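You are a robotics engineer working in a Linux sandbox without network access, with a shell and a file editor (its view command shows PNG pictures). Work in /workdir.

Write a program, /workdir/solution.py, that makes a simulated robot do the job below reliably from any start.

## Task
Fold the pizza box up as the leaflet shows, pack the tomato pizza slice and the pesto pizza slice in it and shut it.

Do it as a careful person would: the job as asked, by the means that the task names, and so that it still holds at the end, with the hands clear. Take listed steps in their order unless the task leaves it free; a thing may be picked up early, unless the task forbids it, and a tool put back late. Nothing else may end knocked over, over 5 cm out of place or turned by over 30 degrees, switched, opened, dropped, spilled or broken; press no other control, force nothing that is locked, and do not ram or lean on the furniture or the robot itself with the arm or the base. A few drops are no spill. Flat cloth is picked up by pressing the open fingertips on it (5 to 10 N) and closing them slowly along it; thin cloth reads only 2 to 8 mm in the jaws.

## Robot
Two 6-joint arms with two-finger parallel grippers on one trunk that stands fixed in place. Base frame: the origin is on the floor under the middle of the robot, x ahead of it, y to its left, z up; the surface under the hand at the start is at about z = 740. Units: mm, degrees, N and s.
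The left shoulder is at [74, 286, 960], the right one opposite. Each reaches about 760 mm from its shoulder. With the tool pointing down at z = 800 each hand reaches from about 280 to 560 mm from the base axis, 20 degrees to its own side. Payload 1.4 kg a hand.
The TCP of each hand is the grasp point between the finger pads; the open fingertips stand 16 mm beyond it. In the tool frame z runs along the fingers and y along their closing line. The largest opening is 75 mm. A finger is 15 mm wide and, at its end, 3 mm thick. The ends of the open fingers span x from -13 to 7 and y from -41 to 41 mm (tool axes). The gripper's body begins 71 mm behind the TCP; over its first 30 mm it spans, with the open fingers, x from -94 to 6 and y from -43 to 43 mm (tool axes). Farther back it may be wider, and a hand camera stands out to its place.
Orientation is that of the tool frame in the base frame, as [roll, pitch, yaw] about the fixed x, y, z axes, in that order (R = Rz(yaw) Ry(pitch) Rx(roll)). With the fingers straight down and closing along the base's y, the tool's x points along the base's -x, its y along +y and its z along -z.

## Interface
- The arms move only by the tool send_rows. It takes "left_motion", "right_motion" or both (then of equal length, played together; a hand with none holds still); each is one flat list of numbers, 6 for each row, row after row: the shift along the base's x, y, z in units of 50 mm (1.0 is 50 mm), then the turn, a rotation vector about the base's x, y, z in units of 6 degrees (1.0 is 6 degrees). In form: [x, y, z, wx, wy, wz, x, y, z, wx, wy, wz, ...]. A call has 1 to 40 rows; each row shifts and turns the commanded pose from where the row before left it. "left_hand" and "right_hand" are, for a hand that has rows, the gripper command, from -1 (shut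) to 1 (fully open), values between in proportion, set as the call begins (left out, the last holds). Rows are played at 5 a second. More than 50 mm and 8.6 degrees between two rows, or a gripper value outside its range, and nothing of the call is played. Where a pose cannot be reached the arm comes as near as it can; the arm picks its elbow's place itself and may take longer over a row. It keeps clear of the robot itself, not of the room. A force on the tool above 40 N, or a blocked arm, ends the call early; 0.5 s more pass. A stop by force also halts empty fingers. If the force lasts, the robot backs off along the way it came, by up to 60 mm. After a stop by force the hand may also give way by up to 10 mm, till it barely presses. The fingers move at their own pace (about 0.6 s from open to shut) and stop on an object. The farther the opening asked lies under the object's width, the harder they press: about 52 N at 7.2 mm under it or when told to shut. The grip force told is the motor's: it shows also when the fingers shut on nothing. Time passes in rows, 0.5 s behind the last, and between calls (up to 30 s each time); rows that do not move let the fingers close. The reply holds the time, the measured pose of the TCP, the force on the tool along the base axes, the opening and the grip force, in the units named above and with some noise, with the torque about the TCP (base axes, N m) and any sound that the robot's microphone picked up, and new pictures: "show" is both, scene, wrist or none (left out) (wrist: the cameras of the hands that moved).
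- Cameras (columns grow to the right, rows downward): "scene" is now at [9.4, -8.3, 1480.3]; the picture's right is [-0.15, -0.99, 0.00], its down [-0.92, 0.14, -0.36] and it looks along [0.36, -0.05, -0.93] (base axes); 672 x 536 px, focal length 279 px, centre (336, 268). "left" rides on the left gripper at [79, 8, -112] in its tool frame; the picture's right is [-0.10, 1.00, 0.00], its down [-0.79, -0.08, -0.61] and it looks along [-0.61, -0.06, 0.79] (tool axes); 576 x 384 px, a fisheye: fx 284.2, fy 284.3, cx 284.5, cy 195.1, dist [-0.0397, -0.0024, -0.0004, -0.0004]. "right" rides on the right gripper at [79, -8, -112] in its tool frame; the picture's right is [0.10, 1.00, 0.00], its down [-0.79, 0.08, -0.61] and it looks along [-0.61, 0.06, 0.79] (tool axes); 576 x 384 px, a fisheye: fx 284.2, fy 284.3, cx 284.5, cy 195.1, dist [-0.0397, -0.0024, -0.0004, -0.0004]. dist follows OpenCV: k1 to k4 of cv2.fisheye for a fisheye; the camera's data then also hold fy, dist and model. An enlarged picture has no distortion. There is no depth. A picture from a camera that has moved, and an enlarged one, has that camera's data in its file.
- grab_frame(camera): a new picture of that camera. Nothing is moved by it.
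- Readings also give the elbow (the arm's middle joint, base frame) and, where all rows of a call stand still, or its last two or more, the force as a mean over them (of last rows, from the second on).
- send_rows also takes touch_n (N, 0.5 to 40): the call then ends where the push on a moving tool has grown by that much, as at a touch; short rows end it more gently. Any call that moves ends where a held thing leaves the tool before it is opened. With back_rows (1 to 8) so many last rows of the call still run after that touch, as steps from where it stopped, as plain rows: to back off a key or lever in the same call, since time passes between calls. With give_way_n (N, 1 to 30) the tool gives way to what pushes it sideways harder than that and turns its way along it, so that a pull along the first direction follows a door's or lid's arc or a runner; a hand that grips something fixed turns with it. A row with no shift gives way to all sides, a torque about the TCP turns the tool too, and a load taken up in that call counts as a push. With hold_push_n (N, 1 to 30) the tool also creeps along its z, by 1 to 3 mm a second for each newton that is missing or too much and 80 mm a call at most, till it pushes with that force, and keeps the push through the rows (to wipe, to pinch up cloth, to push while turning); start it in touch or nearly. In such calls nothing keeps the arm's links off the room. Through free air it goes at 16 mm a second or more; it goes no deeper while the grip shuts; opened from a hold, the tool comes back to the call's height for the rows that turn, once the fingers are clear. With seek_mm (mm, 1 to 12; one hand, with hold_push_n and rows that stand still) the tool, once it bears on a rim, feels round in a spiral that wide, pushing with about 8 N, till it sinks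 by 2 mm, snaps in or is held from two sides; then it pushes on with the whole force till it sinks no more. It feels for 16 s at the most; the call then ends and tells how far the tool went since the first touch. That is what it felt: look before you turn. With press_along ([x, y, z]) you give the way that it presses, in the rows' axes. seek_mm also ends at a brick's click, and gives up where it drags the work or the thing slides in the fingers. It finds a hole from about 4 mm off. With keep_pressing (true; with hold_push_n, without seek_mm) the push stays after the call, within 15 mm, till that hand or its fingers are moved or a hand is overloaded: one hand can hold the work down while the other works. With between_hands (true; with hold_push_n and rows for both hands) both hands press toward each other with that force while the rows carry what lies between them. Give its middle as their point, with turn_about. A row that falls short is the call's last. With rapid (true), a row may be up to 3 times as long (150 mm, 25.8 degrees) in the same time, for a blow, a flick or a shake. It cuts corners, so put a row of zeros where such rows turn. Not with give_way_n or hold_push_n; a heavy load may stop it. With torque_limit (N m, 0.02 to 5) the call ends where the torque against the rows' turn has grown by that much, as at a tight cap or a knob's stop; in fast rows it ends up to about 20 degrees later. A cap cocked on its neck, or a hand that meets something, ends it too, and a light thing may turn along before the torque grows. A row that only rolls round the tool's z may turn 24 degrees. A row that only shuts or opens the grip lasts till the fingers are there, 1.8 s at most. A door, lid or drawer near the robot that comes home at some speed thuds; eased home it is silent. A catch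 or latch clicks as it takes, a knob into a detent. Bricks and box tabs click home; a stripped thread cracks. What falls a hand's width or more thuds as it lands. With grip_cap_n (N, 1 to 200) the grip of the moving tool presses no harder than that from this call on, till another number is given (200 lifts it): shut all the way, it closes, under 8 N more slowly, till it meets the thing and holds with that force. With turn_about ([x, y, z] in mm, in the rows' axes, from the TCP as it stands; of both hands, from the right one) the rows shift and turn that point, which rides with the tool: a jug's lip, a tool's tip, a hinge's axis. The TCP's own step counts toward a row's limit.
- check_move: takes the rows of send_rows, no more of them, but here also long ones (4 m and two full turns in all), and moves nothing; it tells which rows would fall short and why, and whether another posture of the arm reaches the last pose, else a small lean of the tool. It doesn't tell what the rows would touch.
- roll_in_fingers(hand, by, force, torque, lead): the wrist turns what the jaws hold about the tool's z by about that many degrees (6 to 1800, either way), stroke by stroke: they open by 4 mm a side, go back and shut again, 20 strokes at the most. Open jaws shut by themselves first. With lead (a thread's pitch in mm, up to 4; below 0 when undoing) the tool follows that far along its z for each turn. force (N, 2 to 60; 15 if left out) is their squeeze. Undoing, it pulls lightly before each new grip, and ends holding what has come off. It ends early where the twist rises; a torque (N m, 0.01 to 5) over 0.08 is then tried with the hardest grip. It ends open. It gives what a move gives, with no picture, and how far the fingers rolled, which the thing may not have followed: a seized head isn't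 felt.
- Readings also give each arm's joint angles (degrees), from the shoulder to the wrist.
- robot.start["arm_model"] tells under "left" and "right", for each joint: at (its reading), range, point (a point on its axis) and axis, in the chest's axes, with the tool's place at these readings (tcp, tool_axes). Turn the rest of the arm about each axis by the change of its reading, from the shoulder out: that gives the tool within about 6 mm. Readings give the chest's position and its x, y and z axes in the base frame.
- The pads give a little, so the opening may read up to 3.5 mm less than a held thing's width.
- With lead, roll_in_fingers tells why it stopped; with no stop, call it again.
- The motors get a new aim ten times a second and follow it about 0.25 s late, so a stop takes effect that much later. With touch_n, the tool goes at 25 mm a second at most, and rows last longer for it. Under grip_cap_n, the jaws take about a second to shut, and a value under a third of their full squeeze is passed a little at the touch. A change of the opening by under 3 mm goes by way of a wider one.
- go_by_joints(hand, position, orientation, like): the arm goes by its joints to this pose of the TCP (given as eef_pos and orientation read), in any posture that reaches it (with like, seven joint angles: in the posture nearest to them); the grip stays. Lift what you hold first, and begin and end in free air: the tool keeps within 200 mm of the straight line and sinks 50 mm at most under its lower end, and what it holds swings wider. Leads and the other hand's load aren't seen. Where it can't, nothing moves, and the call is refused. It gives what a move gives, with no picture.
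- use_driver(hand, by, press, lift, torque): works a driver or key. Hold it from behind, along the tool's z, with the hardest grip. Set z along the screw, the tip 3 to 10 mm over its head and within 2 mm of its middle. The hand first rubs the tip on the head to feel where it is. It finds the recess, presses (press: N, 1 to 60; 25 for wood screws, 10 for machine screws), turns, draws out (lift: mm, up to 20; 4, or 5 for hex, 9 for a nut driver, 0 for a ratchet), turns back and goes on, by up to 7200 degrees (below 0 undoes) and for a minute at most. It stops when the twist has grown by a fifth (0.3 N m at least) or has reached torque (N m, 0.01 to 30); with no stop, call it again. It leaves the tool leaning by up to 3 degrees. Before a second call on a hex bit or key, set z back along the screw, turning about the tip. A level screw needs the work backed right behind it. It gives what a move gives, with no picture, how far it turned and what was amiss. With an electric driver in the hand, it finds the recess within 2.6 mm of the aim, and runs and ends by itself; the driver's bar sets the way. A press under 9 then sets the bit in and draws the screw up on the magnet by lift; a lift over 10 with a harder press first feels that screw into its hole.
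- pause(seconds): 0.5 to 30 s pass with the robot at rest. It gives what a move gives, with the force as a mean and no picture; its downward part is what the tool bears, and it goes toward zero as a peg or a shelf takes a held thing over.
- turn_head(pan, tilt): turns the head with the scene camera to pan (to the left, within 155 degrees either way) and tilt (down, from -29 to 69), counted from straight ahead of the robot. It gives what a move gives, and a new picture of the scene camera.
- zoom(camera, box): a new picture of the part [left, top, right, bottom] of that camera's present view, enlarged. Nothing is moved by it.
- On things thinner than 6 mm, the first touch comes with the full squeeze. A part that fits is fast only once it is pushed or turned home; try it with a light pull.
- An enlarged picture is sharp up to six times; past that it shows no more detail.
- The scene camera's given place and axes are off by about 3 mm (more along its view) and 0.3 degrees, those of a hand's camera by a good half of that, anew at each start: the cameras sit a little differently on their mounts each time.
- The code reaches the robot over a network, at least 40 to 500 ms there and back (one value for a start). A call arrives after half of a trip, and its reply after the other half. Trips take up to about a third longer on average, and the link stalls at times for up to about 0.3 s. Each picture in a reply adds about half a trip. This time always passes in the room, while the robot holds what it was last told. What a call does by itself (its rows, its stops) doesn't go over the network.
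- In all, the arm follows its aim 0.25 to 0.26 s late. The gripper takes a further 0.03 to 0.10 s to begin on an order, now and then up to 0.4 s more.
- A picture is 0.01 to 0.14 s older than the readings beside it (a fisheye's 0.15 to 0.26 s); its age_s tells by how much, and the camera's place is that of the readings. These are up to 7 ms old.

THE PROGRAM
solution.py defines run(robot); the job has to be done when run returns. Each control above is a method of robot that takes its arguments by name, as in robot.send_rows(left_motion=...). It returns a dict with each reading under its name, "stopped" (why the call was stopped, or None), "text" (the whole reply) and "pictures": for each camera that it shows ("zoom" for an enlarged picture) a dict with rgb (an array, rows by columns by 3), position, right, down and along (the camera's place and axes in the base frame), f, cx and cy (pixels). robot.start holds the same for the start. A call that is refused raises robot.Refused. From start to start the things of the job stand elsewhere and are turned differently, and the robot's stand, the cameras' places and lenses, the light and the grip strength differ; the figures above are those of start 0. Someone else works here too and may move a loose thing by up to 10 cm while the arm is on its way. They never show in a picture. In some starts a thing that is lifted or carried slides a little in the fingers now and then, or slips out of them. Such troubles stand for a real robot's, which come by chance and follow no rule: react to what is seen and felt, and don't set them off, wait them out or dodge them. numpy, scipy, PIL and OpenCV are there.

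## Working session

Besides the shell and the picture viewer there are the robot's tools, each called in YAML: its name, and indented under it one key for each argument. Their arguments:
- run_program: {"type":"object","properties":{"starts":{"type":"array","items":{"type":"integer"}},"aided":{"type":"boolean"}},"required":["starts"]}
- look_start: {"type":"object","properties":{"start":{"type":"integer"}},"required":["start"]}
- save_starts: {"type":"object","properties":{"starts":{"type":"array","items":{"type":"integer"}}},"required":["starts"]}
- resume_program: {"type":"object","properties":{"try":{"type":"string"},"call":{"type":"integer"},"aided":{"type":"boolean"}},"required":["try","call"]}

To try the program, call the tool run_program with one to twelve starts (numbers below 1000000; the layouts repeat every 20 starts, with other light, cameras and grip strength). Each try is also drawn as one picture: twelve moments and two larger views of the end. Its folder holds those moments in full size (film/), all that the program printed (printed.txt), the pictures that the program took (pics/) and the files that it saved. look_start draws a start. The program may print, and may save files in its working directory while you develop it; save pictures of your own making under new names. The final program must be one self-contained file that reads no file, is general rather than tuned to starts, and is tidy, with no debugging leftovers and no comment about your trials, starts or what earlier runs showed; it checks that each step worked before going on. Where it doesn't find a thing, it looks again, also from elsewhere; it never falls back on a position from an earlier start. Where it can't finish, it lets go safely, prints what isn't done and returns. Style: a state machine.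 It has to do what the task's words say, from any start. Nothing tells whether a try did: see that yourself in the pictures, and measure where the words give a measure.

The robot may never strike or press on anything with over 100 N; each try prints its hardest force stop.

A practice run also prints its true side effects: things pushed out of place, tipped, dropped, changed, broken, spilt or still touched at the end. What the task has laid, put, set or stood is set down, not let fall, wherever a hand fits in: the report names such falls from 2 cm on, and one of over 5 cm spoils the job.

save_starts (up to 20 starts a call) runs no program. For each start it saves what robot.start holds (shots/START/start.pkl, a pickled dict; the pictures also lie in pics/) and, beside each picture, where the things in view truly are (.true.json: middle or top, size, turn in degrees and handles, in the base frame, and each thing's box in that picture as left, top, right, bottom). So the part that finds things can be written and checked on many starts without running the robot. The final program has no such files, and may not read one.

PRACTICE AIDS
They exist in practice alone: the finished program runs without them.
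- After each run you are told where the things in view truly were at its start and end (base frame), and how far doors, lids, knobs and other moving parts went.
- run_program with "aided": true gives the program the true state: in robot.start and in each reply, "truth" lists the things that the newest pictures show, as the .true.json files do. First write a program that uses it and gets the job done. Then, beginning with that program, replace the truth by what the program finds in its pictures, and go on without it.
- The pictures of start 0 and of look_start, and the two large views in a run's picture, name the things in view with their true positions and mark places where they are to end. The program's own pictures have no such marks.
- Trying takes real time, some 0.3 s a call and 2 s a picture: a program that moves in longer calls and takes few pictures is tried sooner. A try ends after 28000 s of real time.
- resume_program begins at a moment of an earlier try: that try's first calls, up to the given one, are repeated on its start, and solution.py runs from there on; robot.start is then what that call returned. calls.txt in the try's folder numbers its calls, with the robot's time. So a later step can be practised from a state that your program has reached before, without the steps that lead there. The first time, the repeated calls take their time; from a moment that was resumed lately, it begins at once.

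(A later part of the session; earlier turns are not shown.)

run_program:
  starts: [6,7,1,2,14,8]
  aided: true

```text
start 6: the program ran to its end; ended at 824 s after 305 calls; force stops 0; side effects: none; picture: runs/070_start6/film.png
truly, at the start (base frame, mm): pizza box middle [356.0, 120.0, 741.0], turned 1.0 degrees; tomato pizza slice middle [458.0, -245.0, 763.0], turned -113.0 degrees; pizza box inside top [356.0, 122.0, 743.0], turned 1.0 degrees; pesto pizza slice middle [547.0, -290.0, 763.0], turned -120.0 degrees; pizza box lid flap middle [352.0, 421.0, 741.0], turned to 0.0 degrees (shut 90.0, open 0.0); pizza box lid middle [353.0, 326.0, 741.0], turned to 0.0 degrees (shut 90.0, open 0.0); pizza box right lid wing middle [444.0, 330.0, 741.0], turned to 0.0 degrees (shut 90.0, open 0.0); pizza box left lid wing middle [262.0, 327.0, 741.0], turned to 0.0 degrees (shut 90.0, open 0.0); slim beaker middle [400.0, -790.0, 796.0], turned -90.0 degrees; pizza box back wall middle [354.0, 226.0, 741.0], turned to -0.0 degrees (shut 90.0, open 0.0); pizza box right back ear middle [454.0, 226.0, 741.0], turned to 0.0 degrees (shut 90.0, open 0.0); beaker ring middle [256.0, -839.0, 748.0], turned -82.0 degrees; pizza box left back ear middle [255.0, 223.0, 741.0], turned to 0.0 degrees (shut 90.0, open 0.0); spacer tube middle [430.0, -900.0, 790.0], turned -90.0 degrees; leaflet middle [656.0, 231.0, 873.0], turned -80.0 degrees; serving board middle [502.0, -267.0, 746.0], turned -116.0 degrees
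truly, at the end (base frame, mm): pizza box middle [359.0, 84.0, 742.0], turned 3.0 degrees; tomato pizza slice middle [458.0, -245.0, 763.0], turned -113.0 degrees; pizza box inside top [359.0, 86.0, 743.0], turned 3.0 degrees; pesto pizza slice middle [547.0, -290.0, 763.0], turned -120.0 degrees; pizza box inner wall middle [365.0, -33.0, 772.0], turned to 75.1 degrees (shut 90.0, open 0.0); pizza box wall top middle [366.0, -41.0, 754.0], turned to 32.4 degrees (shut 90.0, open 0.0); pizza box left front ear middle [301.0, -5.0, 763.0], turned to 82.2 degrees (shut 90.0, open 0.0); pizza box front wall middle [365.0, -21.0, 747.0], turned to 15.7 degrees (shut 90.0, open 0.0); pizza box right front ear middle [424.0, 3.0, 762.0], turned to 89.2 degrees (shut 90.0, open 0.0); pizza box left side middle [275.0, 80.0, 760.0], turned to 80.2 degrees (shut 90.0, open 0.0); pizza box right side middle [443.0, 88.0, 760.0], turned to 83.8 degrees (shut 90.0, open 0.0); pizza box left back ear middle [292.0, 164.0, 763.0], turned to 88.4 degrees (shut 90.0, open 0.0); pizza box right back ear middle [417.0, 171.0, 762.0], turned to 88.1 degrees (shut 90.0, open 0.0); pizza box back wall middle [354.0, 189.0, 742.0], turned to -0.0 degrees (shut 90.0, open 0.0); pizza box lid flap middle [344.0, 384.0, 742.0], turned to 0.0 degrees (shut 90.0, open 0.0); serving board middle [502.0, -267.0, 746.0], turned -116.0 degrees
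truly, parts that move: pizza box lid flap turns from 90 (shut) to 0 (open) degrees: 0 at the start, 0 to 0 on the way, 0 at the end; pizza box lid turns from 90 (shut) to 0 (open) degrees: 0 at the start, -0.2 to 1.5 on the way, 0.1 at the end; pizza box right lid wing turns from 90 (shut) to 0 (open) degrees: 0 at the start, 0 to 0.2 on the way, 0.2 at the end; pizza box left lid wing turns from 90 (shut) to 0 (open) degrees: 0 at the start, 0 to 0.1 on the way, 0.1 at the end; pizza box back wall turns from 90 (shut) to 0 (open) degrees: -0 at the start, -1 to 7.8 on the way, -0 at the end; pizza box right back ear turns from 90 (shut) to 0 (open) degrees: 0 at the start, -12.9 to 148.3 on the way, 88.1 at the end; pizza box left back ear turns from 90 (shut) to 0 (open) degrees: 0 at the start, -5.2 to 148.8 on the way, 88.4 at the end; pizza box left side turns from 90 (shut) to 0 (open) degrees: 0 at the start, 0 to 136.7 on the way, 80.2 at the end
tabs: the tabs have not clicked home
tabs: the tabs have not clicked home
tabs: the tabs have not clicked home
tabs: the tabs have not clicked home
tabs: the tabs have not clicked home
tabs: the tabs have not clicked home
tabs: the tabs have not clicked home
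Not done: the tabs are not in their slots; the wings and the flap of the lid are not folded; the back wall is not up; the slices are not both packed; the lid is not shut.

start 7: the program ran to its end; ended at 300 s after 112 calls; force stops 0; side effects: none; picture: runs/070_start7/film.png
truly, at the start (base frame, mm): pizza box middle [251.0, 49.0, 741.0], turned -23.0 degrees; tomato pizza slice middle [309.0, -332.0, 763.0], turned 17.0 degrees; pizza box inside top [251.0, 51.0, 743.0], turned -23.0 degrees; pesto pizza slice middle [286.0, -235.0, 763.0], turned 10.0 degrees; serving board middle [297.0, -283.0, 746.0], turned 14.0 degrees; pizza box lid flap middle [367.0, 327.0, 741.0], turned to 0.0 degrees (shut 90.0, open 0.0); pizza box left lid wing middle [247.0, 276.0, 741.0], turned to 0.0 degrees (shut 90.0, open 0.0); pizza box lid middle [330.0, 238.0, 741.0], turned to 0.0 degrees (shut 90.0, open 0.0); pizza box right front ear middle [301.0, -87.0, 741.0], turned to 0.0 degrees (shut 90.0, open 0.0); pizza box right lid wing middle [415.0, 206.0, 741.0], turned to 0.0 degrees (shut 90.0, open 0.0); pizza box inner wall middle [193.0, -88.0, 741.0], turned to 0.0 degrees (shut 90.0, open 0.0); pizza box left back ear middle [199.0, 184.0, 741.0], turned to 0.0 degrees (shut 90.0, open 0.0); pizza box wall top middle [201.0, -68.0, 741.0], turned to 0.0 degrees (shut 90.0, open 0.0); pizza box back wall middle [291.0, 146.0, 741.0], turned to -0.0 degrees (shut 90.0, open 0.0); pizza box front wall middle [210.0, -48.0, 741.0], turned to -0.0 degrees (shut 90.0, open 0.0); pizza box right side middle [343.0, 10.0, 741.0], turned to 0.0 degrees (shut 90.0, open 0.0)
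truly, at the end (base frame, mm): pizza box middle [243.0, 56.0, 741.0], turned -24.0 degrees; tomato pizza slice middle [309.0, -332.0, 763.0], turned 17.0 degrees; pizza box inside top [244.0, 57.0, 743.0], turned -24.0 degrees; pesto pizza slice middle [286.0, -235.0, 763.0], turned 10.0 degrees; pizza box right front ear middle [277.0, -75.0, 760.0], turned to -2.0 degrees (shut 90.0, open 0.0); pizza box right side middle [320.0, 22.0, 760.0], turned to 83.9 degrees (shut 90.0, open 0.0); pizza box front wall middle [201.0, -41.0, 742.0], turned to 0.2 degrees (shut 90.0, open 0.0); pizza box wall top middle [192.0, -61.0, 742.0], turned to -0.0 degrees (shut 90.0, open 0.0); pizza box inner wall middle [183.0, -80.0, 742.0], turned to -0.0 degrees (shut 90.0, open 0.0); pizza box right back ear middle [361.0, 117.0, 760.0], turned to 1.3 degrees (shut 90.0, open 0.0); pizza box back wall middle [286.0, 152.0, 742.0], turned to 0.0 degrees (shut 90.0, open 0.0); pizza box left front ear middle [109.0, -1.0, 742.0], turned to 0.3 degrees (shut 90.0, open 0.0); pizza box left side middle [152.0, 96.0, 742.0], turned to 0.2 degrees (shut 90.0, open 0.0); leaflet middle [566.0, 51.0, 873.0], turned -90.0 degrees; pizza box left back ear middle [194.0, 191.0, 742.0], turned to 0.5 degrees (shut 90.0, open 0.0); serving board middle [297.0, -283.0, 746.0], turned 14.0 degrees
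truly, parts that move: pizza box lid flap turns from 90 (shut) to 0 (open) degrees: 0 at the start, 0 to 0 on the way, 0 at the end; pizza box left lid wing turns from 90 (shut) to 0 (open) degrees: 0 at the start, 0 to 0 on the way, -0 at the end; pizza box lid turns from 90 (shut) to 0 (open) degrees: 0 at the start, -0.2 to 0 on the way, -0 at the end; pizza box right front ear turns from 90 (shut) to 0 (open) degrees: 0 at the start, -14.9 to 0 on the way, -2 at the end; pizza box right lid wing turns from 90 (shut) to 0 (open) degrees: 0 at the start, 0 to 0 on the way, 0 at the end; pizza box inner wall turns from 90 (shut) to 0 (open) degrees: 0 at the start, 0 to 0 on the way, -0 at the end; pizza box left back ear turns from 90 (shut) to 0 (open) degrees: 0 at the start, 0 to 0.5 on the way, 0.5 at the end; pizza box wall top turns from 90 (shut) to 0 (open) degrees: 0 at the start, 0 to 0 on the way, -0 at the end
side_walls: the left camera does not show the box as expected
side_walls: the left camera does not show the box as expected
side_walls: the left camera does not show the box as expected
side_walls: the left camera does not show the box as expected
side_walls: the left camera does not show the box as expected
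side_walls: the left camera does not show the box as expected
side_walls: the left camera does not show the box as expected
Not done: the side walls are not up; the ears are not folded in; the front wall is not rolled in; the tabs are not in their slots; the wings and the flap of the lid are not folded; the back wall is not up; the slices are not both packed; the lid is not shut.

start 1: the program ran to its end; ended at 1229 s after 484 calls; force stops 1, the hardest at 40 N; side effects: none; picture: runs/070_start1/film.png
truly, at the start (base frame, mm): pizza box middle [470.0, 170.0, 741.0], turned 14.0 degrees; tomato pizza slice middle [509.0, -116.0, 763.0], turned 141.0 degrees; pizza box inside top [470.0, 171.0, 743.0], turned 14.0 degrees; pesto pizza slice middle [442.0, -190.0, 763.0], turned 134.0 degrees; pizza box left side middle [373.0, 146.0, 741.0], turned to 0.0 degrees (shut 90.0, open 0.0); pizza box left back ear middle [348.0, 247.0, 741.0], turned to 0.0 degrees (shut 90.0, open 0.0); pizza box back wall middle [445.0, 272.0, 741.0], turned to -0.0 degrees (shut 90.0, open 0.0); pizza box left front ear middle [398.0, 43.0, 741.0], turned to 0.0 degrees (shut 90.0, open 0.0); pizza box left lid wing middle [332.0, 350.0, 741.0], turned to 0.0 degrees (shut 90.0, open 0.0); pizza box front wall middle [495.0, 67.0, 741.0], turned to -0.0 degrees (shut 90.0, open 0.0); pizza box lid middle [421.0, 369.0, 741.0], turned to 0.0 degrees (shut 90.0, open 0.0); pizza box wall top middle [500.0, 46.0, 741.0], turned to 0.0 degrees (shut 90.0, open 0.0); pizza box right side middle [567.0, 193.0, 741.0], turned to 0.0 degrees (shut 90.0, open 0.0); pizza box right back ear middle [542.0, 295.0, 741.0], turned to 0.0 degrees (shut 90.0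, open 0.0); pizza box inner wall middle [505.0, 25.0, 741.0], turned to 0.0 degrees (shut 90.0, open 0.0); pizza box right lid wing middle [509.0, 393.0, 741.0], turned to 0.0 degrees (shut 90.0, open 0.0)
truly, at the end (base frame, mm): pizza box middle [386.0, 96.0, 741.0], turned -12.0 degrees; tomato pizza slice middle [509.0, -116.0, 763.0], turned 141.0 degrees; pizza box inside top [386.0, 98.0, 743.0], turned -12.0 degrees; pesto pizza slice middle [442.0, -190.0, 763.0], turned 133.0 degrees; pizza box inner wall middle [362.0, -19.0, 769.0], turned to 89.5 degrees (shut 90.0, open 0.0); pizza box left front ear middle [309.0, 26.0, 763.0], turned to 88.0 degrees (shut 90.0, open 0.0); pizza box right front ear middle [432.0, 0.0, 765.0], turned to 86.2 degrees (shut 90.0, open 0.0); pizza box left back ear middle [341.0, 191.0, 763.0], turned to 87.5 degrees (shut 90.0, open 0.0); pizza box right back ear middle [468.0, 165.0, 765.0], turned to 87.7 degrees (shut 90.0, open 0.0); pizza box front wall middle [365.0, -6.0, 746.0], turned to 13.3 degrees (shut 90.0, open 0.0); pizza box wall top middle [361.0, -27.0, 752.0], turned to 21.5 degrees (shut 90.0, open 0.0); pizza box left side middle [304.0, 113.0, 760.0], turned to 82.1 degrees (shut 90.0, open 0.0); pizza box back wall middle [407.0, 199.0, 742.0], turned to 0.1 degrees (shut 90.0, open 0.0); pizza box right side middle [471.0, 79.0, 759.0], turned to 73.7 degrees (shut 90.0, open 0.0); pizza box lid middle [428.0, 297.0, 742.0], turned to -0.2 degrees (shut 90.0, open 0.0); pizza box left lid wing middle [339.0, 318.0, 742.0], turned to 0.1 degrees (shut 90.0, open 0.0)
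truly, parts that move: pizza box left side turns from 90 (shut) to 0 (open) degrees: 0 at the start, 0 to 137.7 on the way, 82.1 at the end; pizza box left back ear turns from 90 (shut) to 0 (open) degrees: 0 at the start, -7.4 to 147.9 on the way, 87.5 at the end; pizza box back wall turns from 90 (shut) to 0 (open) degrees: -0 at the start, -0.7 to 7.8 on the way, 0.1 at the end; pizza box left front ear turns from 90 (shut) to 0 (open) degrees: 0 at the start, -7.4 to 150 on the way, 88 at the end; pizza box left lid wing turns from 90 (shut) to 0 (open) degrees: 0 at the start, 0 to 0.1 on the way, 0.1 at the end; pizza box front wall turns from 90 (shut) to 0 (open) degrees: -0 at the start, -0.3 to 92.8 on the way, 13.3 at the end; pizza box lid turns from 90 (shut) to 0 (open) degrees: 0 at the start, -0.2 to 0.9 on the way, -0.2 at the end; pizza box wall top turns from 90 (shut) to 0 (open) degrees: 0 at the start, 0 to 45.3 on the way, 21.5 at the end
front_wall: the front wall has not rolled in
front_wall: the front wall has not rolled in
front_wall: the front wall has not rolled in
front_wall: the front wall has not rolled in
recover: the arm fell short of a pose
front_wall: the front wall has not rolled in
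front_wall: the front wall has not rolled in
Not done: the front wall is not rolled in; the tabs are not in their slots; the wings and the flap of the lid are not folded; the back wall is not up; the slices are not both packed; the lid is not shut.

start 2: the program ran to its end; ended at 812 s after 329 calls; force stops 0; side effects: none; picture: runs/070_start2/film.png
truly, at the start (base frame, mm): pizza box middle [384.0, 166.0, 741.0], turned 21.0 degrees; tomato pizza slice middle [326.0, -122.0, 763.0], turned 117.0 degrees; pizza box inside top [383.0, 168.0, 743.0], turned 21.0 degrees; pesto pizza slice middle [234.0, -162.0, 763.0], turned 110.0 degrees; serving board middle [280.0, -142.0, 746.0], turned 114.0 degrees; pizza box back wall middle [347.0, 265.0, 741.0], turned to -0.0 degrees (shut 90.0, open 0.0); pizza box left side middle [290.0, 131.0, 741.0], turned to 0.0 degrees (shut 90.0, open 0.0); pizza box left back ear middle [254.0, 229.0, 741.0], turned to 0.0 degrees (shut 90.0, open 0.0); pizza box left front ear middle [327.0, 32.0, 741.0], turned to 0.0 degrees (shut 90.0, open 0.0); pizza box right side middle [478.0, 201.0, 741.0], turned to 0.0 degrees (shut 90.0, open 0.0); pizza box right back ear middle [441.0, 299.0, 741.0], turned to 0.0 degrees (shut 90.0, open 0.0); pizza box front wall middle [421.0, 67.0, 741.0], turned to -0.0 degrees (shut 90.0, open 0.0); pizza box lid middle [312.0, 358.0, 741.0], turned to 0.0 degrees (shut 90.0, open 0.0); pizza box wall top middle [428.0, 47.0, 741.0], turned to 0.0 degrees (shut 90.0, open 0.0); pizza box inner wall middle [436.0, 27.0, 741.0], turned to 0.0 degrees (shut 90.0, open 0.0); pizza box left lid wing middle [226.0, 329.0, 741.0], turned to 0.0 degrees (shut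 90.0, open 0.0)
truly, at the end (base frame, mm): pizza box middle [351.0, 117.0, 741.0], turned 11.0 degrees; tomato pizza slice middle [326.0, -122.0, 763.0], turned 117.0 degrees; pizza box inside top [351.0, 119.0, 743.0], turned 11.0 degrees; pesto pizza slice middle [234.0, -162.0, 763.0], turned 110.0 degrees; pizza box left lid wing middle [224.0, 304.0, 742.0], turned to 0.1 degrees (shut 90.0, open 0.0); pizza box lid middle [313.0, 319.0, 742.0], turned to -0.1 degrees (shut 90.0, open 0.0); pizza box lid flap middle [296.0, 412.0, 741.0], turned to 0.0 degrees (shut 90.0, open 0.0); pizza box left back ear middle [276.0, 188.0, 760.0], turned to 87.6 degrees (shut 90.0, open 0.0); pizza box back wall middle [332.0, 220.0, 742.0], turned to 0.1 degrees (shut 90.0, open 0.0); pizza box right lid wing middle [402.0, 338.0, 742.0], turned to 0.2 degrees (shut 90.0, open 0.0); pizza box right back ear middle [396.0, 210.0, 760.0], turned to 88.5 degrees (shut 90.0, open 0.0); pizza box left side middle [271.0, 102.0, 760.0], turned to 88.4 degrees (shut 90.0, open 0.0); pizza box right side middle [432.0, 132.0, 760.0], turned to 88.4 degrees (shut 90.0, open 0.0); slim beaker middle [400.0, -640.0, 796.0], turned -90.0 degrees; beaker ring middle [257.0, -689.0, 748.0], turned -82.0 degrees; pizza box inner wall middle [366.0, 38.0, 761.0], turned to 94.5 degrees (shut 90.0, open 0.0)
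truly, parts that move: pizza box back wall turns from 90 (shut) to 0 (open) degrees: -0 at the start, -0.5 to 0.3 on the way, 0.1 at the end; pizza box left side turns from 90 (shut) to 0 (open) degrees: 0 at the start, 0 to 141 on the way, 88.4 at the end; pizza box left back ear turns from 90 (shut) to 0 (open) degrees: 0 at the start, -14.6 to 147.4 on the way, 87.6 at the end; pizza box left front ear turns from 90 (shut) to 0 (open) degrees: 0 at the start, -14.6 to 149.5 on the way, 89.4 at the end; pizza box right side turns from 90 (shut) to 0 (open) degrees: 0 at the start, 0 to 135.7 on the way, 88.4 at the end; pizza box right back ear turns from 90 (shut) to 0 (open) degrees: 0 at the start, -3 to 148.8 on the way, 88.5 at the end; pizza box front wall turns from 90 (shut) to 0 (open) degrees: -0 at the start, -0.1 to 93.1 on the way, 89.2 at the end; pizza box lid turns from 90 (shut) to 0 (open) degrees: 0 at the start, -0.3 to 0.2 on the way, -0.1 at the end
front_wall: the front wall has not rolled in
lid_edges: the arm fell short of a pose
recover: the arm fell short of a pose
recover: the arm fell short of a pose
recover: the arm fell short of a pose
recover: the arm fell short of a pose
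recover: the arm fell short of a pose
recover: the arm fell short of a pose
Not done: the wings and the flap of the lid are not folded; the back wall is not up; the slices are not both packed; the lid is not shut.
give_up: the arm fell short of a pose

start 14: the program ran to its end; ended at 977 s after 331 calls; force stops 0; side effects: none; picture: runs/070_start14/film.png
truly, at the start (base frame, mm): pizza box middle [363.0, 202.0, 741.0], turned -16.0 degrees; tomato pizza slice middle [617.0, -100.0, 763.0], turned 61.0 degrees; pizza box inside top [363.0, 203.0, 743.0], turned -16.0 degrees; pesto pizza slice middle [532.0, -48.0, 763.0], turned 54.0 degrees; slim beaker middle [500.0, -640.0, 796.0], turned -90.0 degrees; pizza box left side middle [266.0, 229.0, 741.0], turned to 0.0 degrees (shut 90.0, open 0.0); pizza box left front ear middle [238.0, 127.0, 741.0], turned to 0.0 degrees (shut 90.0, open 0.0); pizza box front wall middle [334.0, 100.0, 741.0], turned to -0.0 degrees (shut 90.0, open 0.0); pizza box wall top middle [328.0, 79.0, 741.0], turned to 0.0 degrees (shut 90.0, open 0.0); beaker ring middle [357.0, -689.0, 748.0], turned -82.0 degrees; pizza box inner wall middle [322.0, 59.0, 741.0], turned to 0.0 degrees (shut 90.0, open 0.0); pizza box left back ear middle [295.0, 330.0, 741.0], turned to 0.0 degrees (shut 90.0, open 0.0); pizza box back wall middle [392.0, 303.0, 741.0], turned to -0.0 degrees (shut 90.0, open 0.0); pizza box right side middle [459.0, 174.0, 741.0], turned to 0.0 degrees (shut 90.0, open 0.0); pizza box right front ear middle [430.0, 72.0, 741.0], turned to 0.0 degrees (shut 90.0, open 0.0); pizza box right back ear middle [487.0, 275.0, 741.0], turned to 0.0 degrees (shut 90.0, open 0.0)
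truly, at the end (base frame, mm): pizza box middle [369.0, 128.0, 742.0], turned -3.0 degrees; tomato pizza slice middle [617.0, -100.0, 763.0], turned 61.0 degrees; pizza box inside top [369.0, 130.0, 743.0], turned -3.0 degrees; pesto pizza slice middle [532.0, -48.0, 763.0], turned 54.0 degrees; pizza box inner wall middle [362.0, 3.0, 773.0], turned to 61.7 degrees (shut 90.0, open 0.0); pizza box right front ear middle [428.0, 34.0, 764.0], turned to 71.4 degrees (shut 90.0, open 0.0); pizza box wall top middle [362.0, 4.0, 753.0], turned to 19.6 degrees (shut 90.0, open 0.0); pizza box front wall middle [363.0, 24.0, 746.0], turned to 15.5 degrees (shut 90.0, open 0.0); pizza box left front ear middle [303.0, 42.0, 762.0], turned to 72.5 degrees (shut 90.0, open 0.0); pizza box right side middle [454.0, 123.0, 760.0], turned to 78.1 degrees (shut 90.0, open 0.0); pizza box left side middle [286.0, 133.0, 760.0], turned to 85.3 degrees (shut 90.0, open 0.0); pizza box right back ear middle [439.0, 208.0, 764.0], turned to 88.1 degrees (shut 90.0, open 0.0); pizza box left back ear middle [313.0, 216.0, 761.0], turned to 88.6 degrees (shut 90.0, open 0.0); pizza box back wall middle [376.0, 234.0, 742.0], turned to -0.0 degrees (shut 90.0, open 0.0); serving board middle [575.0, -74.0, 746.0], turned 58.0 degrees; pizza box left lid wing middle [291.0, 341.0, 742.0], turned to 0.1 degrees (shut 90.0, open 0.0)
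truly, parts that move: pizza box left side turns from 90 (shut) to 0 (open) degrees: 0 at the start, 0 to 142.9 on the way, 85.3 at the end; pizza box left front ear turns from 90 (shut) to 0 (open) degrees: 0 at the start, -20.2 to 150 on the way, 72.5 at the end; pizza box front wall turns from 90 (shut) to 0 (open) degrees: -0 at the start, -0.1 to 91.6 on the way, 15.5 at the end; pizza box wall top turns from 90 (shut) to 0 (open) degrees: 0 at the start, 0 to 61.5 on the way, 19.6 at the end; pizza box inner wall turns from 90 (shut) to 0 (open) degrees: 0 at the start, -0.6 to 122.4 on the way, 61.7 at the end; pizza box left back ear turns from 90 (shut) to 0 (open) degrees: 0 at the start, -20.2 to 149.1 on the way, 88.6 at the end; pizza box back wall turns from 90 (shut) to 0 (open) degrees: -0 at the start, -1.7 to 10.6 on the way, -0 at the end; pizza box right side turns from 90 (shut) to 0 (open) degrees: 0 at the start, 0 to 134.2 on the way, 78.1 at the end
tabs: the tabs have not clicked home
tabs: the tabs have not clicked home
tabs: the tabs have not clicked home
tabs: the tabs have not clicked home
tabs: the tabs have not clicked home
tabs: the tabs have not clicked home
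tabs: the tabs have not clicked home
Not done: the tabs are not in their slots; the wings and the flap of the lid are not folded; the back wall is not up; the slices are not both packed; the lid is not shut.

start 8: the program ran to its end; ended at 292 s after 107 calls; force stops 0; side effects: pizza is still touched; picture: runs/070_start8/film.png
truly, at the start (base frame, mm): pizza box middle [290.0, 194.0, 741.0], turned 49.0 degrees; tomato pizza slice middle [433.0, -151.0, 763.0], turned -104.0 degrees; pizza box inside top [289.0, 195.0, 743.0], turned 49.0 degrees; pesto pizza slice middle [529.0, -180.0, 763.0], turned -111.0 degrees; slim beaker middle [400.0, -690.0, 796.0], turned -90.0 degrees; pizza box left side middle [224.0, 118.0, 741.0], turned to 0.0 degrees (shut 90.0, open 0.0); pizza box front wall middle [369.0, 124.0, 741.0], turned to -0.0 degrees (shut 90.0, open 0.0); pizza box wall top middle [386.0, 110.0, 741.0], turned to 0.0 degrees (shut 90.0, open 0.0); pizza box left front ear middle [304.0, 49.0, 741.0], turned to 0.0 degrees (shut 90.0, open 0.0); pizza box right side middle [356.0, 269.0, 741.0], turned to 0.0 degrees (shut 90.0, open 0.0); pizza box back wall middle [211.0, 263.0, 741.0], turned to -0.0 degrees (shut 90.0, open 0.0); pizza box inner wall middle [402.0, 96.0, 741.0], turned to 0.0 degrees (shut 90.0, open 0.0); pizza box left back ear middle [146.0, 188.0, 741.0], turned to 0.0 degrees (shut 90.0, open 0.0); pizza box right front ear middle [436.0, 199.0, 741.0], turned to 0.0 degrees (shut 90.0, open 0.0); pizza box right back ear middle [277.0, 338.0, 741.0], turned to 0.0 degrees (shut 90.0, open 0.0); beaker ring middle [257.0, -739.0, 748.0], turned -82.0 degrees
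truly, at the end (base frame, mm): pizza box middle [337.0, 101.0, 741.0], turned -11.0 degrees; tomato pizza slice middle [433.0, -151.0, 763.0], turned -104.0 degrees; pizza box inside top [337.0, 103.0, 743.0], turned -11.0 degrees; pesto pizza slice middle [529.0, -180.0, 763.0], turned -111.0 degrees; pizza box left side middle [240.0, 120.0, 750.0], turned to 26.4 degrees (shut 90.0, open 0.0); pizza box left front ear middle [221.0, 16.0, 750.0], turned to 0.2 degrees (shut 90.0, open 0.0); pizza box left back ear middle [260.0, 222.0, 750.0], turned to 0.4 degrees (shut 90.0, open 0.0); pizza box front wall middle [317.0, -2.0, 742.0], turned to 0.3 degrees (shut 90.0, open 0.0); pizza box back wall middle [357.0, 205.0, 741.0], turned to 0.0 degrees (shut 90.0, open 0.0); pizza box wall top middle [313.0, -23.0, 742.0], turned to -0.0 degrees (shut 90.0, open 0.0); pizza box right side middle [420.0, 86.0, 760.0], turned to 81.2 degrees (shut 90.0, open 0.0); pizza box inner wall middle [309.0, -45.0, 742.0], turned to -0.0 degrees (shut 90.0, open 0.0); pizza box right front ear middle [400.0, -18.0, 760.0], turned to -0.5 degrees (shut 90.0, open 0.0); pizza box right back ear middle [439.0, 188.0, 760.0], turned to -0.5 degrees (shut 90.0, open 0.0); pizza box left lid wing middle [287.0, 323.0, 742.0], turned to 0.2 degrees (shut 90.0, open 0.0); pizza box lid middle [375.0, 303.0, 742.0], turned to -0.0 degrees (shut 90.0, open 0.0)
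truly, parts that move: pizza box left side turns from 90 (shut) to 0 (open) degrees: 0 at the start, 0 to 59.1 on the way, 26.4 at the end; pizza box front wall turns from 90 (shut) to 0 (open) degrees: -0 at the start, -0 to 0.3 on the way, 0.3 at the end; pizza box wall top turns from 90 (shut) to 0 (open) degrees: 0 at the start, 0 to 0 on the way, -0 at the end; pizza box left front ear turns from 90 (shut) to 0 (open) degrees: 0 at the start, 0 to 0.2 on the way, 0.2 at the end; pizza box right side turns from 90 (shut) to 0 (open) degrees: 0 at the start, 0 to 136.9 on the way, 81.2 at the end; pizza box back wall turns from 90 (shut) to 0 (open) degrees: -0 at the start, -0.4 to 0.2 on the way, 0 at the end; pizza box inner wall turns from 90 (shut) to 0 (open) degrees: 0 at the start, 0 to 0 on the way, -0 at the end; pizza box left back ear turns from 90 (shut) to 0 (open) degrees: 0 at the start, 0 to 0.4 on the way, 0.4 at the end
side_walls: the arm fell short of a pose
side_walls: the arm fell short of a pose
side_walls: the arm fell short of a pose
recover: the arm fell short of a pose
recover: the arm fell short of a pose
recover: the arm fell short of a pose
recover: the arm fell short of a pose
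Not done: the side walls are not up; the ears are not folded in; the front wall is not rolled in; the tabs are not in their slots; the wings and the flap of the lid are not folded; the back wall is not up; the slices are not both packed; the lid is not shut.
give_up: the arm fell short of a pose
```

```bash
cd /workdir; for s in 6 7 1; do echo "=== $s"; awk '/TROUBLE/{t++} t<3' runs/070_start$s/log.txt | grep -v '== recover\|== survey' | sed "s/'//g; s/(the readings are.*//" | cut -c1-150; done
```

```text
=== 6
14 stroke side- (left, -1, 0) 0->11 true 13   [358 119   0] d(6,-1,-1) 
25 stroke side- (left, -1, 0) 11->33 true 30   [361 120   0] d(6,-1,-1) 
39 stroke side- (left, -1, 0) 33->84 true 81  bent 148 [363 120   0] d(4,-1,-1) 
50 stroke side+ (left, 1, 0) 0->12 true 13   [360 121   1] d(2,-0,-0) 
61 stroke side+ (left, 1, 0) 12->25 true 26   [354 121   1] d(2,-1,1) 
72 stroke side+ (left, 1, 0) 25->43 true 43   [351 121   1] d(1,-0,1) 
86 stroke side+ (left, 1, 0) 43->86 true 84  bent 148 [344 122   0] d(4,1,1) 
86 == side_walls t=229 T(340,121,1,-1,0) side+=84 side-=81 d(4,1,1) 
124 == ears t=382 T(347,117,1,0,0) be+=89 be-=89 fe+=89 fe-=90 d(-2,2,1) 
136 stroke top (left, -1, 0) 0->3 true 3 -1  [351 119   1] d(3,1,1) 
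147 stroke top (left, -1, 0) 3->7 true 6 0  [354 119   0] d(4,0,0) 
158 stroke top (left, -1, 0) 7->9 true 7 2  [353 122   0] d(2,1,0) 
169 stroke top (left, -1, 0) 9->11 true 9 2  [355 125   0] d(4,2,-0) 
180 stroke top (left, -1, 0) 11->14 true 11 3  [355 126   0] d(4,1,-0) 
209 == front_wall t=570 T(344,119,32,-1,6) front=81 fe+=88 fe-=88 inner=105 top=25 d(5,2,0) front 76/81 inner 100/105 top 76/25
219 TROUBLE in tabs [tabs:1822, press_front:1439] the tabs have not clicked home
233 TROUBLE in tabs [tabs:1822, press_front:1439] the tabs have not clicked home
=== 7
13 stroke side+ (right, -1, 0) 0->1 true 0   [254  49 -23] d(1,1,-0) 
24 stroke side+ (right, -1, 0) 1->5 true 6   [255  49 -23] d(0,1,-0) 
35 stroke side+ (right, -1, 0) 5->15 true 17   [253  50 -23] d(-2,2,-0) 
46 stroke side+ (right, -1, 0) 15->28 true 29   [252  51 -23] d(-1,1,-0) 
57 stroke side+ (right, -1, 0) 28->46 true 46   [248  52 -23] d(-1,0,-0) 
71 stroke side+ (right, -1, -10) 46->85 true 84  bent 148 [243  56 -24] d(-0,0,-0) 
73 TROUBLE in side_walls [shift_box:1178, approach:1071, look:1065] the left camera does not show the box as expected
79 TROUBLE in side_walls [shift_box:1178, approach:1071, look:1065] the left camera does not show the box as expected
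=== 1
14 stroke side- (left, -1, 0) 0->9 true 11   [461 169  14] d(-7,1,-0) 
25 stroke side- (left, -1, 0) 9->28 true 29   [468 171  14] d(-8,1,0) 
39 stroke side- (left, -1, 0) 28->62 true 36  bent 148 [480 184  17] d(-29,3,-0) side- 63/36
  NOTE 51 stopped in row 2 (left hand): the force on the tool passed its limit at 40 N 
54 stroke side- (left, -1, 0) 62->71 true 32   [510 193  17] d(-39,3,-1) side- 72/32
62 shift [510 193  17] goal [390. 140.] 0 -> [503 186  20]
73 stroke side- (left, -1, 10) 71->70 true 54   [552 194  15] d(-29,-1,-1) side- 71/54
80 shift [552 194  15] goal [390. 140.] 0 -> [406 137   0]
94 stroke side- (left, -1, 0) 70->84 true 82  bent 148 [413 133  -1] d(-18,-11,-3) 
105 stroke side+ (left, 1, 0) 0->13 true 13   [414 128   1] d(-16,-15,-1) 
  NOTE 113 stopped in row 3 (left hand): the arm was blocked (hand on something outside); the commanded pose is now the measured one
116 stroke side+ (left, 1, 0) 13->27 true 24   [394 131  -1] d(-12,-16,-1) 
128 stroke side+ (left, 1, 10) 27->43 true 40   [391 132  -1] d(-15,-15,-1) 
  NOTE 137 stopped in row 4 (left hand): the arm was blocked (hand on something outside); the commanded pose is now the measured one
140 stroke side+ (left, 1, 0) 43->83 true 74   [364 136  -5] d(-6,-14,-2) side+ 83/74
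140 == side_walls t=369 T(370,150,1,-3,0) side+=74 side-=82 d(-6,-14,-2) side+ 83/74
176 shift [352 141  -4] goal [390. 140.] -20 -> [390 139 -20]
186 == ears t=544 T(412,138,1,-21,0) be+=88 be-=88 fe+=88 fe-=90 d(-15,-2,-1) side+ 81/74
197 stroke top (left, -1, 0) 0->4 true 4 0  [389 132 -21] d(-23,-6,-0) side+ 81/74
208 stroke top (left, -1, 0) 4->8 true 7 2  [396 137 -22] d(-21,-8,0) side+ 80/74
219 stroke top (left, -1, 0) 8->11 true 9 3  [398 144 -22] d(-21,-8,-0) side+ 80/74
230 stroke top (left, -1, 0) 11->13 true 10 3  [400 147 -22] d(-21,-8,-0) side+ 80/74
241 stroke top (left, -1, 0) 13->15 true 11 4  [402 150 -22] d(-20,-8,-0) side+ 80/74
248 shift [402 150 -22] goal [390. 120.] -10 -> [389 117 -10]
277 TROUBLE in front_wall [front_wall:1818, roll_front:1415] the front wall has not rolled in
314 TROUBLE in front_wall [front_wall:1818, roll_front:1415] the front wall has not rolled in
330 shift [397 135  -9] goal [375. 100.] -10 -> [375  98  -9]
```

```bash
cd /workdir; F='s/side.=[0-9]* \?//g; s/roll_front:[0-9]* //; s/l\[[^]]*\] w[0-9.]* g[0-9]* F\[[^]]*\]//'; sh V 070_start6 182 209 "$F"; echo; sh V 068_start2 250 274 "$F"
```

```text
182 press_down:1005  T(351,125,1,0,0) inner=3 top=11
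183 press_down:1006  T(351,125,0,0,0) inner=3 top=11
184 travel:1041  r[  -3 -178   45] w0.4 g42 F[ 0  1 -1] T(351,125,0,0,0) inner=3 top=11
   LOOK right 182/207 d(1,-0,-1) 
185  r[  -1 -163    1] w0.4 g42 F[ 0  2 -2] T(351,125,0,0,0) inner=3 top=10
186  r[  -1 -163    1] w0.4 g42 F[ 0  4 -3] T(351,125,0,0,0) inner=4 top=10
187  r[  -4 -157    5] w0.4 g43 F[ 0  5 -2] T(351,125,0,0,0) inner=5 top=13
188  r[  -3 -149   22] w0.4 g43 F[-1  5 -1] T(351,125,0,0,0) front=4 inner=13 top=27
189  r[  -3 -128   44] w0.4 g42 F[0 4 0] T(351,125,0,0,0) front=21 inner=17 top=40
190  r[  -3 -128   44] w35.7 g0 F[0 3 1] T(351,125,0,0,0) front=45 inner=14 top=39
191  r[   1 -110   56] w35.7 g0 F[0 2 0] T(351,125,0,0,0) front=67 inner=10 top=31
192  r[  1 -98  57] w36.0 g0 F[ 0  3 -1] T(351,125,0,0,0) front=78 inner=10 top=31
193  r[  1 -84  55] w36.0 g0 F[ 0  1 -1] T(351,125,0,0,0) front=90 inner=10 top=31
194  r[  1 -80  53] w36.1 g0 F[ 0  1 -3] T(351,125,0,0,0) front=91 inner=13 top=39
195  r[  1 -76  48] w36.1 g0 F[ 0  1 -5] T(351,125,0,0,0) front=92 inner=16 top=50
196  r[  1 -74  44] w35.8 g0 F[ 0  0 -6] T(351,125,0,0,0) front=92 inner=22 top=59
197  r[  0 -74  35] w35.8 g0 F[  0   0 -10] T(351,125,0,0,0) front=92 inner=42 top=55
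198  r[ -1 -75  30] w35.8 g0 F[  0   0 -14] T(351,125,0,0,0) front=92 inner=56 top=50
199  r[  0 -74  29] w29.3 g8 F[  1   1 -11] T(351,125,0,0,0) front=92 inner=62 top=49
200  r[  0 -75  16] w28.7 g4 F[  0   1 -14] T(351,125,0,0,0) front=91 inner=92 top=45
201  r[  1 -76  10] w28.2 g2 F[ 0  0 -2] T(351,125,0,0,0) front=89 inner=96 top=48
202  r[ -1 -81  10] w8.0 g53 F[ 0  1 -4] T(351,125,0,0,0) front=91 inner=123 top=56
203  r[ -1 -81  10] w9.7 g8 F[ 0  0 -4] T(351,125,0,0,0) front=91 inner=120 top=57
204  r[ -2 -84  -2] w9.2 g6 F[  0   0 -11] T(351,125,0,0,0) front=91 inner=120 top=59
205  r[ -2 -83   1] w18.2 g2 F[ 0  0 -1] T(351,125,0,0,0) front=90 inner=117 top=53
206  r[ -1 -78   1] w30.6 g1 F[ 0 -1 -1] T(351,125,0,0,0) front=85 inner=96 top=44
207  r[ -1 -73  33] w31.8 g15 F[ 0 -3 13] T(351,125,12,-1,8) back=8 front=80 inner=103 top=25
208  r[ -8 -81  45] w31.3 g11 F[1 0 7] T(344,119,30,-1,7) front=81 inner=105 top=24
209  r[ -8 -81  46] w31.1 g11 F[1 0 7] T(344,119,32,-1,6) front=81 inner=105 top=25
   LOOK right 67/93 d(5,2,0) front 76/81 inner 100/105 top 76/25

250  r[   0 -163    3] w0.0 g41 F[ 1  3 -3] T(334,158,0,10,0) top=15
251  r[  -3 -158    2] w0.0 g41 F[ 0  4 -5] T(334,158,0,10,0) top=15
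252  r[  -5 -158    2] w0.0 g40 F[-1  5 -3] T(334,158,0,10,0) top=15
253  r[  -4 -152   19] w0.0 g41 F[ 0  6 -2] T(334,158,0,10,0) front=3 inner=6 top=27
254  r[  -4 -129   41] w0.0 g41 F[ 0  6 -1] T(334,158,0,10,0) front=15 inner=11 top=51
255  r[  -2 -126   43] w35.9 g0 F[0 4 0] T(334,158,0,10,0) front=43 inner=9 top=56
256  r[  -1 -110   53] w35.9 g0 F[0 2 0] T(334,158,0,10,0) front=64 inner=6 top=44
257  r[   0 -100   56] w35.9 g0 F[ 0  2 -1] T(334,158,0,10,0) front=73 inner=6 top=43
258  r[ -1 -88  53] w35.9 g0 F[ 0  1 -1] T(334,158,0,10,0) front=87 inner=6 top=43
259  r[ -1 -83  53] w35.9 g0 F[ 0  1 -4] T(334,158,0,10,0) front=91 inner=7 top=49
260  r[ -2 -80  49] w35.9 g0 F[ 0  1 -4] T(334,158,0,10,0) front=91 inner=11 top=63
261  r[ -2 -79  43] w35.9 g0 F[ 1  1 -5] T(334,158,0,10,0) front=91 inner=12 top=79
262  r[ -4 -78  38] w35.9 g0 F[ 1  1 -9] T(334,158,0,10,0) front=91 inner=14 top=85
263  r[ -1 -73  10] w36.5 g3 F[ 0 -1 -6] T(334,158,0,10,0) front=90 inner=32 top=97
264  r[ -1 -79   5] w27.1 g5 F[-1 -1 -1] T(334,158,0,10,0) front=88 inner=55 top=95
265  r[  0 -79   4] w27.7 g0 F[ 0  0 -8] T(334,158,0,10,0) front=88 inner=56 top=94
266  r[  1 -77   6] w28.0 g2 F[0 0 1] T(334,158,0,10,0) front=88 inner=55 top=94
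267  r[ -2 -82   6] w8.7 g38 F[0 0 0] T(334,158,0,11,0) front=90 inner=110 top=70
268  r[ -2 -82   6] w8.7 g38 F[0 0 0] T(334,158,0,11,0) front=90 inner=110 top=70
269  r[ -3 -84   4] w8.7 g38 F[  0   0 -13] T(334,158,0,11,0) front=90 inner=110 top=71
270  r[ -2 -84   5] w17.8 g0 F[ 0  0 -2] T(334,158,0,11,0) front=90 inner=106 top=72
271  r[ -1 -84   8] w29.8 g0 F[ 0  1 -3] T(334,158,0,11,0) front=90 inner=106 top=72
272  r[  0 -82  68] w29.8 g0 F[0 0 1] T(334,158,0,11,0) front=90 inner=106 top=73
273  r[  0 -82  68] w29.8 g0 F[0 0 1] T(334,158,0,11,0) front=90 inner=105 top=73
274  r[  0 -82  68] w29.8 g0 F[0 0 1] T(334,158,0,11,0) front=90 inner=105 top=73
   LOOK right 168/169 d(11,-0,0) fe- 83/90 inner 100/105
```

```bash
cd /workdir; F='s/side.=[0-9]* \?//g; s/roll_front:[0-9]* //; s/l\[[^]]*\] w[0-9.]* g[0-9]* F\[[^]]*\]//'; for s in 2 14 8; do echo "=== $s"; awk '/TROUBLE/{t++} t<4' runs/070_start$s/log.txt | grep -v '== recover\|== survey' | sed "s/'//g; s/(the readings are.*//" | cut -c1-190; done
```

```text
=== 2
14 stroke side- (left, -1, 0) 0->10 true 11   [387 165  20] d(8,1,-0) 
25 stroke side- (left, -1, 0) 10->28 true 27   [391 167  20] d(9,2,-1) 
36 stroke side- (left, -1, 0) 28->40 true 38   [398 171  20] d(8,3,-1) 
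50 stroke side- (left, -1, 0) 40->87 true 84  bent 148 [401 171  20] d(9,2,-1) 
57 shift [401 171  20] goal [345. 160.] 0 -> [341 159   0]
68 stroke side+ (left, 1, 0) 0->10 true 12   [341 164  -1] d(8,7,0) 
79 stroke side+ (left, 1, 0) 10->27 true 26   [321 166  -2] d(8,6,-0) 
93 stroke side+ (left, 1, 0) 27->84 true 81  bent 148 [311 167  -3] d(9,6,0) 
93 == side_walls t=234 T(302,161,1,-3,0) side+=81 side-=84 d(9,6,0) 
118 shift [308 163  -4] goal [345. 160.] 0 -> [342 157   1]
134 shift [341 156   1] goal [375. 160.] -10 -> [372 159 -10]
144 == ears t=414 T(366,150,1,-11,0) be+=89 be-=88 fe+=89 fe-=89 d(7,6,1) 
151 shift [373 156 -10] goal [345. 160.] 0 -> [343 158   0]
158 shift [343 158   0] goal [345. 160.] 0 -> [342 161  -1]
169 stroke top (left, -1, 0) 0->3 true 4 0  [352 155  -1] d(14,4,-0) 
180 stroke top (left, -1, 0) 3->7 true 6 1  [358 161  -2] d(17,5,-1) 
191 stroke top (left, -1, 0) 7->9 true 7 2  [357 159  -2] d(15,4,-1) 
198 shift [357 159  -2] goal [345. 160.] 0 -> [344 161   0]
209 stroke top (left, -1, 0) 9->11 true 9 3  [351 163  -2] d(17,4,-2) 
220 stroke top (left, -1, 0) 11->13 true 10 4  [353 167  -2] d(19,4,-2) 
231 stroke top (left, -1, 0) 13->16 true 12 4  [353 170  -2] d(19,5,-2) 
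238 shift [353 170  -2] goal [345. 160.] 10 -> [344 158  10]
266 TROUBLE in front_wall [front_wall:1818, roll_front:1415] the front wall has not rolled in
279 shift [337 155  11] goal [360. 120.] 10 -> [358 121  11]
308 == front_wall t=764 T(351,117,0,11,0) front=89 fe+=90 fe-=89 inner=103 top=76 d(8,5,-0) side+ 82/88
  NOTE 314 heard: click, click
317 == tabs t=788 T(351,117,0,11,0) top=84 d(7,6,-0) inner 89/94
  NOTE 321 left hand out of reach, approached as far as the arm can: row 9 (row 9: the arm would meet the robots body; short by 4.0 mm and 1.0 degrees)
  NOTE 322 left hand out of reach, approached as far as the arm can: row 1 (row 1: the arm would meet the robots body; short by 7.0 mm and 1.0 degrees)
322 TROUBLE in lid_edges [lid_edges:1827, fold:1277, stroke:1308] the arm fell short of a pose
  NOTE 323 left hand out of reach, approached as far as the arm can: row 1 (row 1: the arm would meet the robots body; short by 3.0 mm and 1.0 degrees)
323 TROUBLE in recover [recover:1784, let_go:1779] the arm fell short of a pose
  NOTE 324 left hand out of reach, approached as far as the arm can: row 1 (row 1: the arm would meet the robots body; short by 3.0 mm and 1.0 degrees)
=== 14
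14 stroke side- (left, 1, 0) 0->7 true 8   [355 200 -16] d(-3,-4,-0) 
25 stroke side- (left, 1, 0) 7->17 true 19   [353 200 -16] d(-2,-4,1) 
36 stroke side- (left, 1, 0) 17->37 true 31   [375 197 -15] d(-4,-4,0) side- 37/31
50 stroke side- (left, 1, 0) 37->80 true 80  bent 148 [380 194 -15] d(-1,-7,-0) 
58 shift [380 194 -15] goal [345. 100.] 0 -> [345 102   0]
72 stroke side- (left, -1, 0) 80->88 true 85  bent 148 [346  99   0] d(-8,-6,-1) be- 0/-7
83 stroke side+ (left, 1, 0) 0->12 true 13   [342  97   1] d(-10,-8,0) 
94 stroke side+ (left, 1, 0) 12->29 true 28   [338  97   1] d(-8,-8,1) 
108 stroke side+ (left, 1, 0) 29->83 true 80  bent 148 [324  99   0] d(-7,-7,1) 
108 == side_walls t=323 T(331,106,0,-1,0) side+=80 side-=85 d(-7,-7,1) 
115 shift [324  99   0] goal [360. 100.] 0 -> [359 101   0]
150 shift [358 107   5] goal [345. 100.] 0 -> [342 102   0]
160 == ears t=519 T(362,102,1,-2,0) be+=88 be-=89 fe+=88 fe-=90 d(-11,3,1) 
172 stroke top (left, -1, 0) 0->4 true 5 -1  [361 105  -2] d(-2,1,-0) 
183 stroke top (left, -1, 0) 4->8 true 7 1  [363 104  -3] d(0,1,-1) 
194 stroke top (left, -1, 0) 8->11 true 9 2  [363 106  -3] d(-1,1,-1) 
205 stroke top (left, -1, 0) 11->15 true 12 3  [363 106  -3] d(-1,1,-1) 
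234 == front_wall t=701 T(364,114,40,-3,12) front=53 fe+=88 fe-=88 inner=83 top=16 d(-8,-15,-0) front 79/53 inner 100/83 top 76/16
244 TROUBLE in tabs [tabs:1822, press_front:1439] the tabs have not clicked home
258 TROUBLE in tabs [tabs:1822, press_front:1439] the tabs have not clicked home
272 TROUBLE in tabs [tabs:1822, press_front:1439] the tabs have not clicked home
=== 8
14 stroke side+ (left, 1, 0) 0->13 true 14   [295 191  49] d(2,-5,-0) 
25 stroke side+ (left, 1, 0) 13->31 true 31   [293 190  49] d(1,-5,-0) 
39 stroke side+ (left, 1, 0) 31->83 true 82  bent 148 [290 186  48] d(2,-4,0) 
46 shift [290 186  48] goal [345. 100.] -10 -> [347  96 -10]
58 stroke side- (right, 1, -10) 0->5 true 6   [348  98 -11] d(10,-4,0) 
69 stroke side- (right, 1, -10) 5->14 true 17   [347  99 -11] d(12,-3,0) 
80 stroke side- (right, 1, -10) 14->25 true 26   [349  98 -11] d(12,-3,0) 
  NOTE 84 left hand out of reach, approached as far as the arm can: row 11 (row 11: the arm would meet the robots body; short by 3.0 mm and 1.0 degrees)
  NOTE 85 left hand out of reach, approached as far as the arm can: row 1 (row 1: the arm would meet the robots body; short by 8.0 mm and 1.0 degrees)
85 TROUBLE in side_walls [side_walls:1806, fold:1277, stroke:1308] the arm fell short of a pose
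  NOTE 92 left hand out of reach, approached as far as the arm can: row 28 (row 28: the arm would meet the robots body; short by 15.0 mm and 0.0 degrees)
92 TROUBLE in side_walls [stroke:1301, approach:1071, travel:1041] the arm fell short of a pose
  NOTE 101 left hand out of reach, approached as far as the arm can: row 11 (row 11: the arm would meet the robots body; short by 5.0 mm and 1.0 degrees)
  NOTE 102 left hand out of reach, approached as far as the arm can: row 1 (row 1: the arm would meet the robots body; short by 7.0 mm and 1.0 degrees)
102 TROUBLE in side_walls [side_walls:1806, fold:1277, stroke:1308] the arm fell short of a pose
  NOTE 103 left hand out of reach, approached as far as the arm can: row 2 (row 2: the arm would meet the robots body; short by 4.0 mm and 1.0 degrees)
```

```bash
cd /workdir; grep '== side_walls\|== ears' runs/068_start2/log.txt; F='s/side.=[0-9]* \?//g; s/draw_up:[0-9]* //; s/T([^)]*)//'; sh V 068_start2 198 206 "$F"; echo; sh V 070_start2 172 178 "$F"; echo;  sh V 070_start2 212 218 "$F"; echo; sh V 070_start6 28 37 's/draw_up:[0-9]* //';  sh V 070_start2 83 91 's/draw_up:[0-9]* //;s/side-=[0-9]*//'
```

```text
131 == side_walls t=314 T(286,160,1,-5,0) side+=83 side-=85 d(8,-1,1) 
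183 == ears t=494 T(374,158,1,-12,0) be+=88 be-=88 fe+=88 fe-=89 d(5,6,-1) 
198 l[  12 -130   -4] w74.7 g0 F[  0  -1 -15]  top=5
199 l[  13 -129   -4] w70.7 g9 F[  0   0 -18]  top=5
200 l[  14 -127   -4] w70.7 g8 F[  0   1 -19]  top=5
201 l[  15 -122   -5] w70.2 g14 F[  0   3 -22]  top=5
202 l[  13 -125    2] w68.5 g13 F[  0   1 -20]  inner=8 top=17
203 l[  13 -123    6] w60.0 g9 F[  0   3 -18]  inner=14 top=28
204 l[  15 -124    8] w44.3 g0 F[ 0  2 -9]  top=9
205 l[  15 -119    5] w43.4 g0 F[ 0  1 -8]  top=9
206 l[  15 -127   11] w68.3 g0 F[ 0  1 -3]  top=9

172 l[  11 -134   -3] w74.8 g0 F[  0  -2 -15]  top=4
173 l[  11 -135   -4] w65.4 g4 F[  0   0 -17]  top=4
174 l[  14 -130   -4] w63.4 g5 F[  0   1 -18]  top=4
175 l[  14 -129   -4] w63.6 g16 F[  0   3 -21]  top=4
176 l[  11 -129    2] w61.4 g13 F[  0   2 -19]  inner=10 top=14
177 l[  12 -128    6] w54.0 g8 F[  1   4 -17]  inner=16 top=23
178 l[  13 -131   12] w74.8 g0 F[ 0  1 -3]  top=6

212 l[   0 -128   -4] w74.1 g0 F[  0  -1 -14]  inner=3 top=9
213 l[   0 -129   -4] w66.3 g9 F[  0   0 -17]  inner=3 top=8
214 l[   2 -126   -4] w66.2 g8 F[  0   1 -17]  inner=3 top=8
215 l[   3 -125   -5] w66.2 g16 F[  0   3 -21]  inner=3 top=8
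216 l[   0 -123    1] w64.0 g13 F[  0   2 -18]  inner=12 top=20
217 l[  -2 -121    5] w60.0 g9 F[  0   3 -18]  inner=18 top=32
218 l[   0 -125   11] w74.7 g0 F[ 0  1 -2]  inner=4 top=10

28 l[-84   3  -1] w75.0 g0 F[ -3   0 -11] T(355,121,0,1,0) side-=30
29 l[-83   2  -1] w72.0 g8 F[ -1  -1 -16] T(355,120,0,1,0) side-=31
30 l[-82   2  -1] w72.0 g8 F[  0  -1 -17] T(355,120,0,1,0) side-=31
31 l[-80   3  -1] w69.7 g13 F[  3  -1 -22] T(355,120,0,1,0) side-=31
32 l[-74   3   5] w60.6 g8 F[  2  -1 -20] T(355,120,0,1,0) side-=63
33 l[-63   2   4] w37.1 g0 F[  4  -1 -18] T(355,120,0,1,0) side-=107
34 l[-55   4   1] w23.0 g6 F[  6  -1 -19] T(356,120,0,1,0) side-=137
35 l[-55   4   2] w22.8 g5 F[  5  -1 -16] T(356,120,0,1,0) side-=136
36 l[-55   4   2] w22.6 g4 F[  5  -1 -16] T(357,120,0,1,0) side-=137
37 l[-68   3   9] w47.7 g0 F[ 2  0 -2] T(358,120,0,1,0) side-=86
83 l[77  0 -2] w73.0 g6 F[  1   0 -18] T(313,160,0,-2,0) side+=26 
84 l[77  0 -2] w72.8 g5 F[ -1   0 -18] T(313,160,0,-2,0) side+=27 
85 l[73  1 -3] w70.0 g11 F[ -3   0 -22] T(312,160,0,-2,0) side+=27 
86 l[66  3  4] w63.1 g8 F[ -2   1 -21] T(312,160,0,-2,0) side+=56 
87 l[52  4  4] w31.0 g5 F[ -2   1 -22] T(312,160,0,-2,0) side+=120 
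88 l[49  1  2] w21.9 g7 F[ -6   0 -18] T(311,160,0,-2,0) side+=136 
89 l[50  1  3] w22.0 g6 F[ -5   0 -15] T(310,160,0,-2,0) side+=136 
90 l[50  1  3] w21.9 g5 F[ -5   0 -16] T(310,160,0,-2,0) side+=136 
91 l[62 -1 11] w46.6 g0 F[ 0  0 -5] T(305,160,0,-2,0) side+=84 
```

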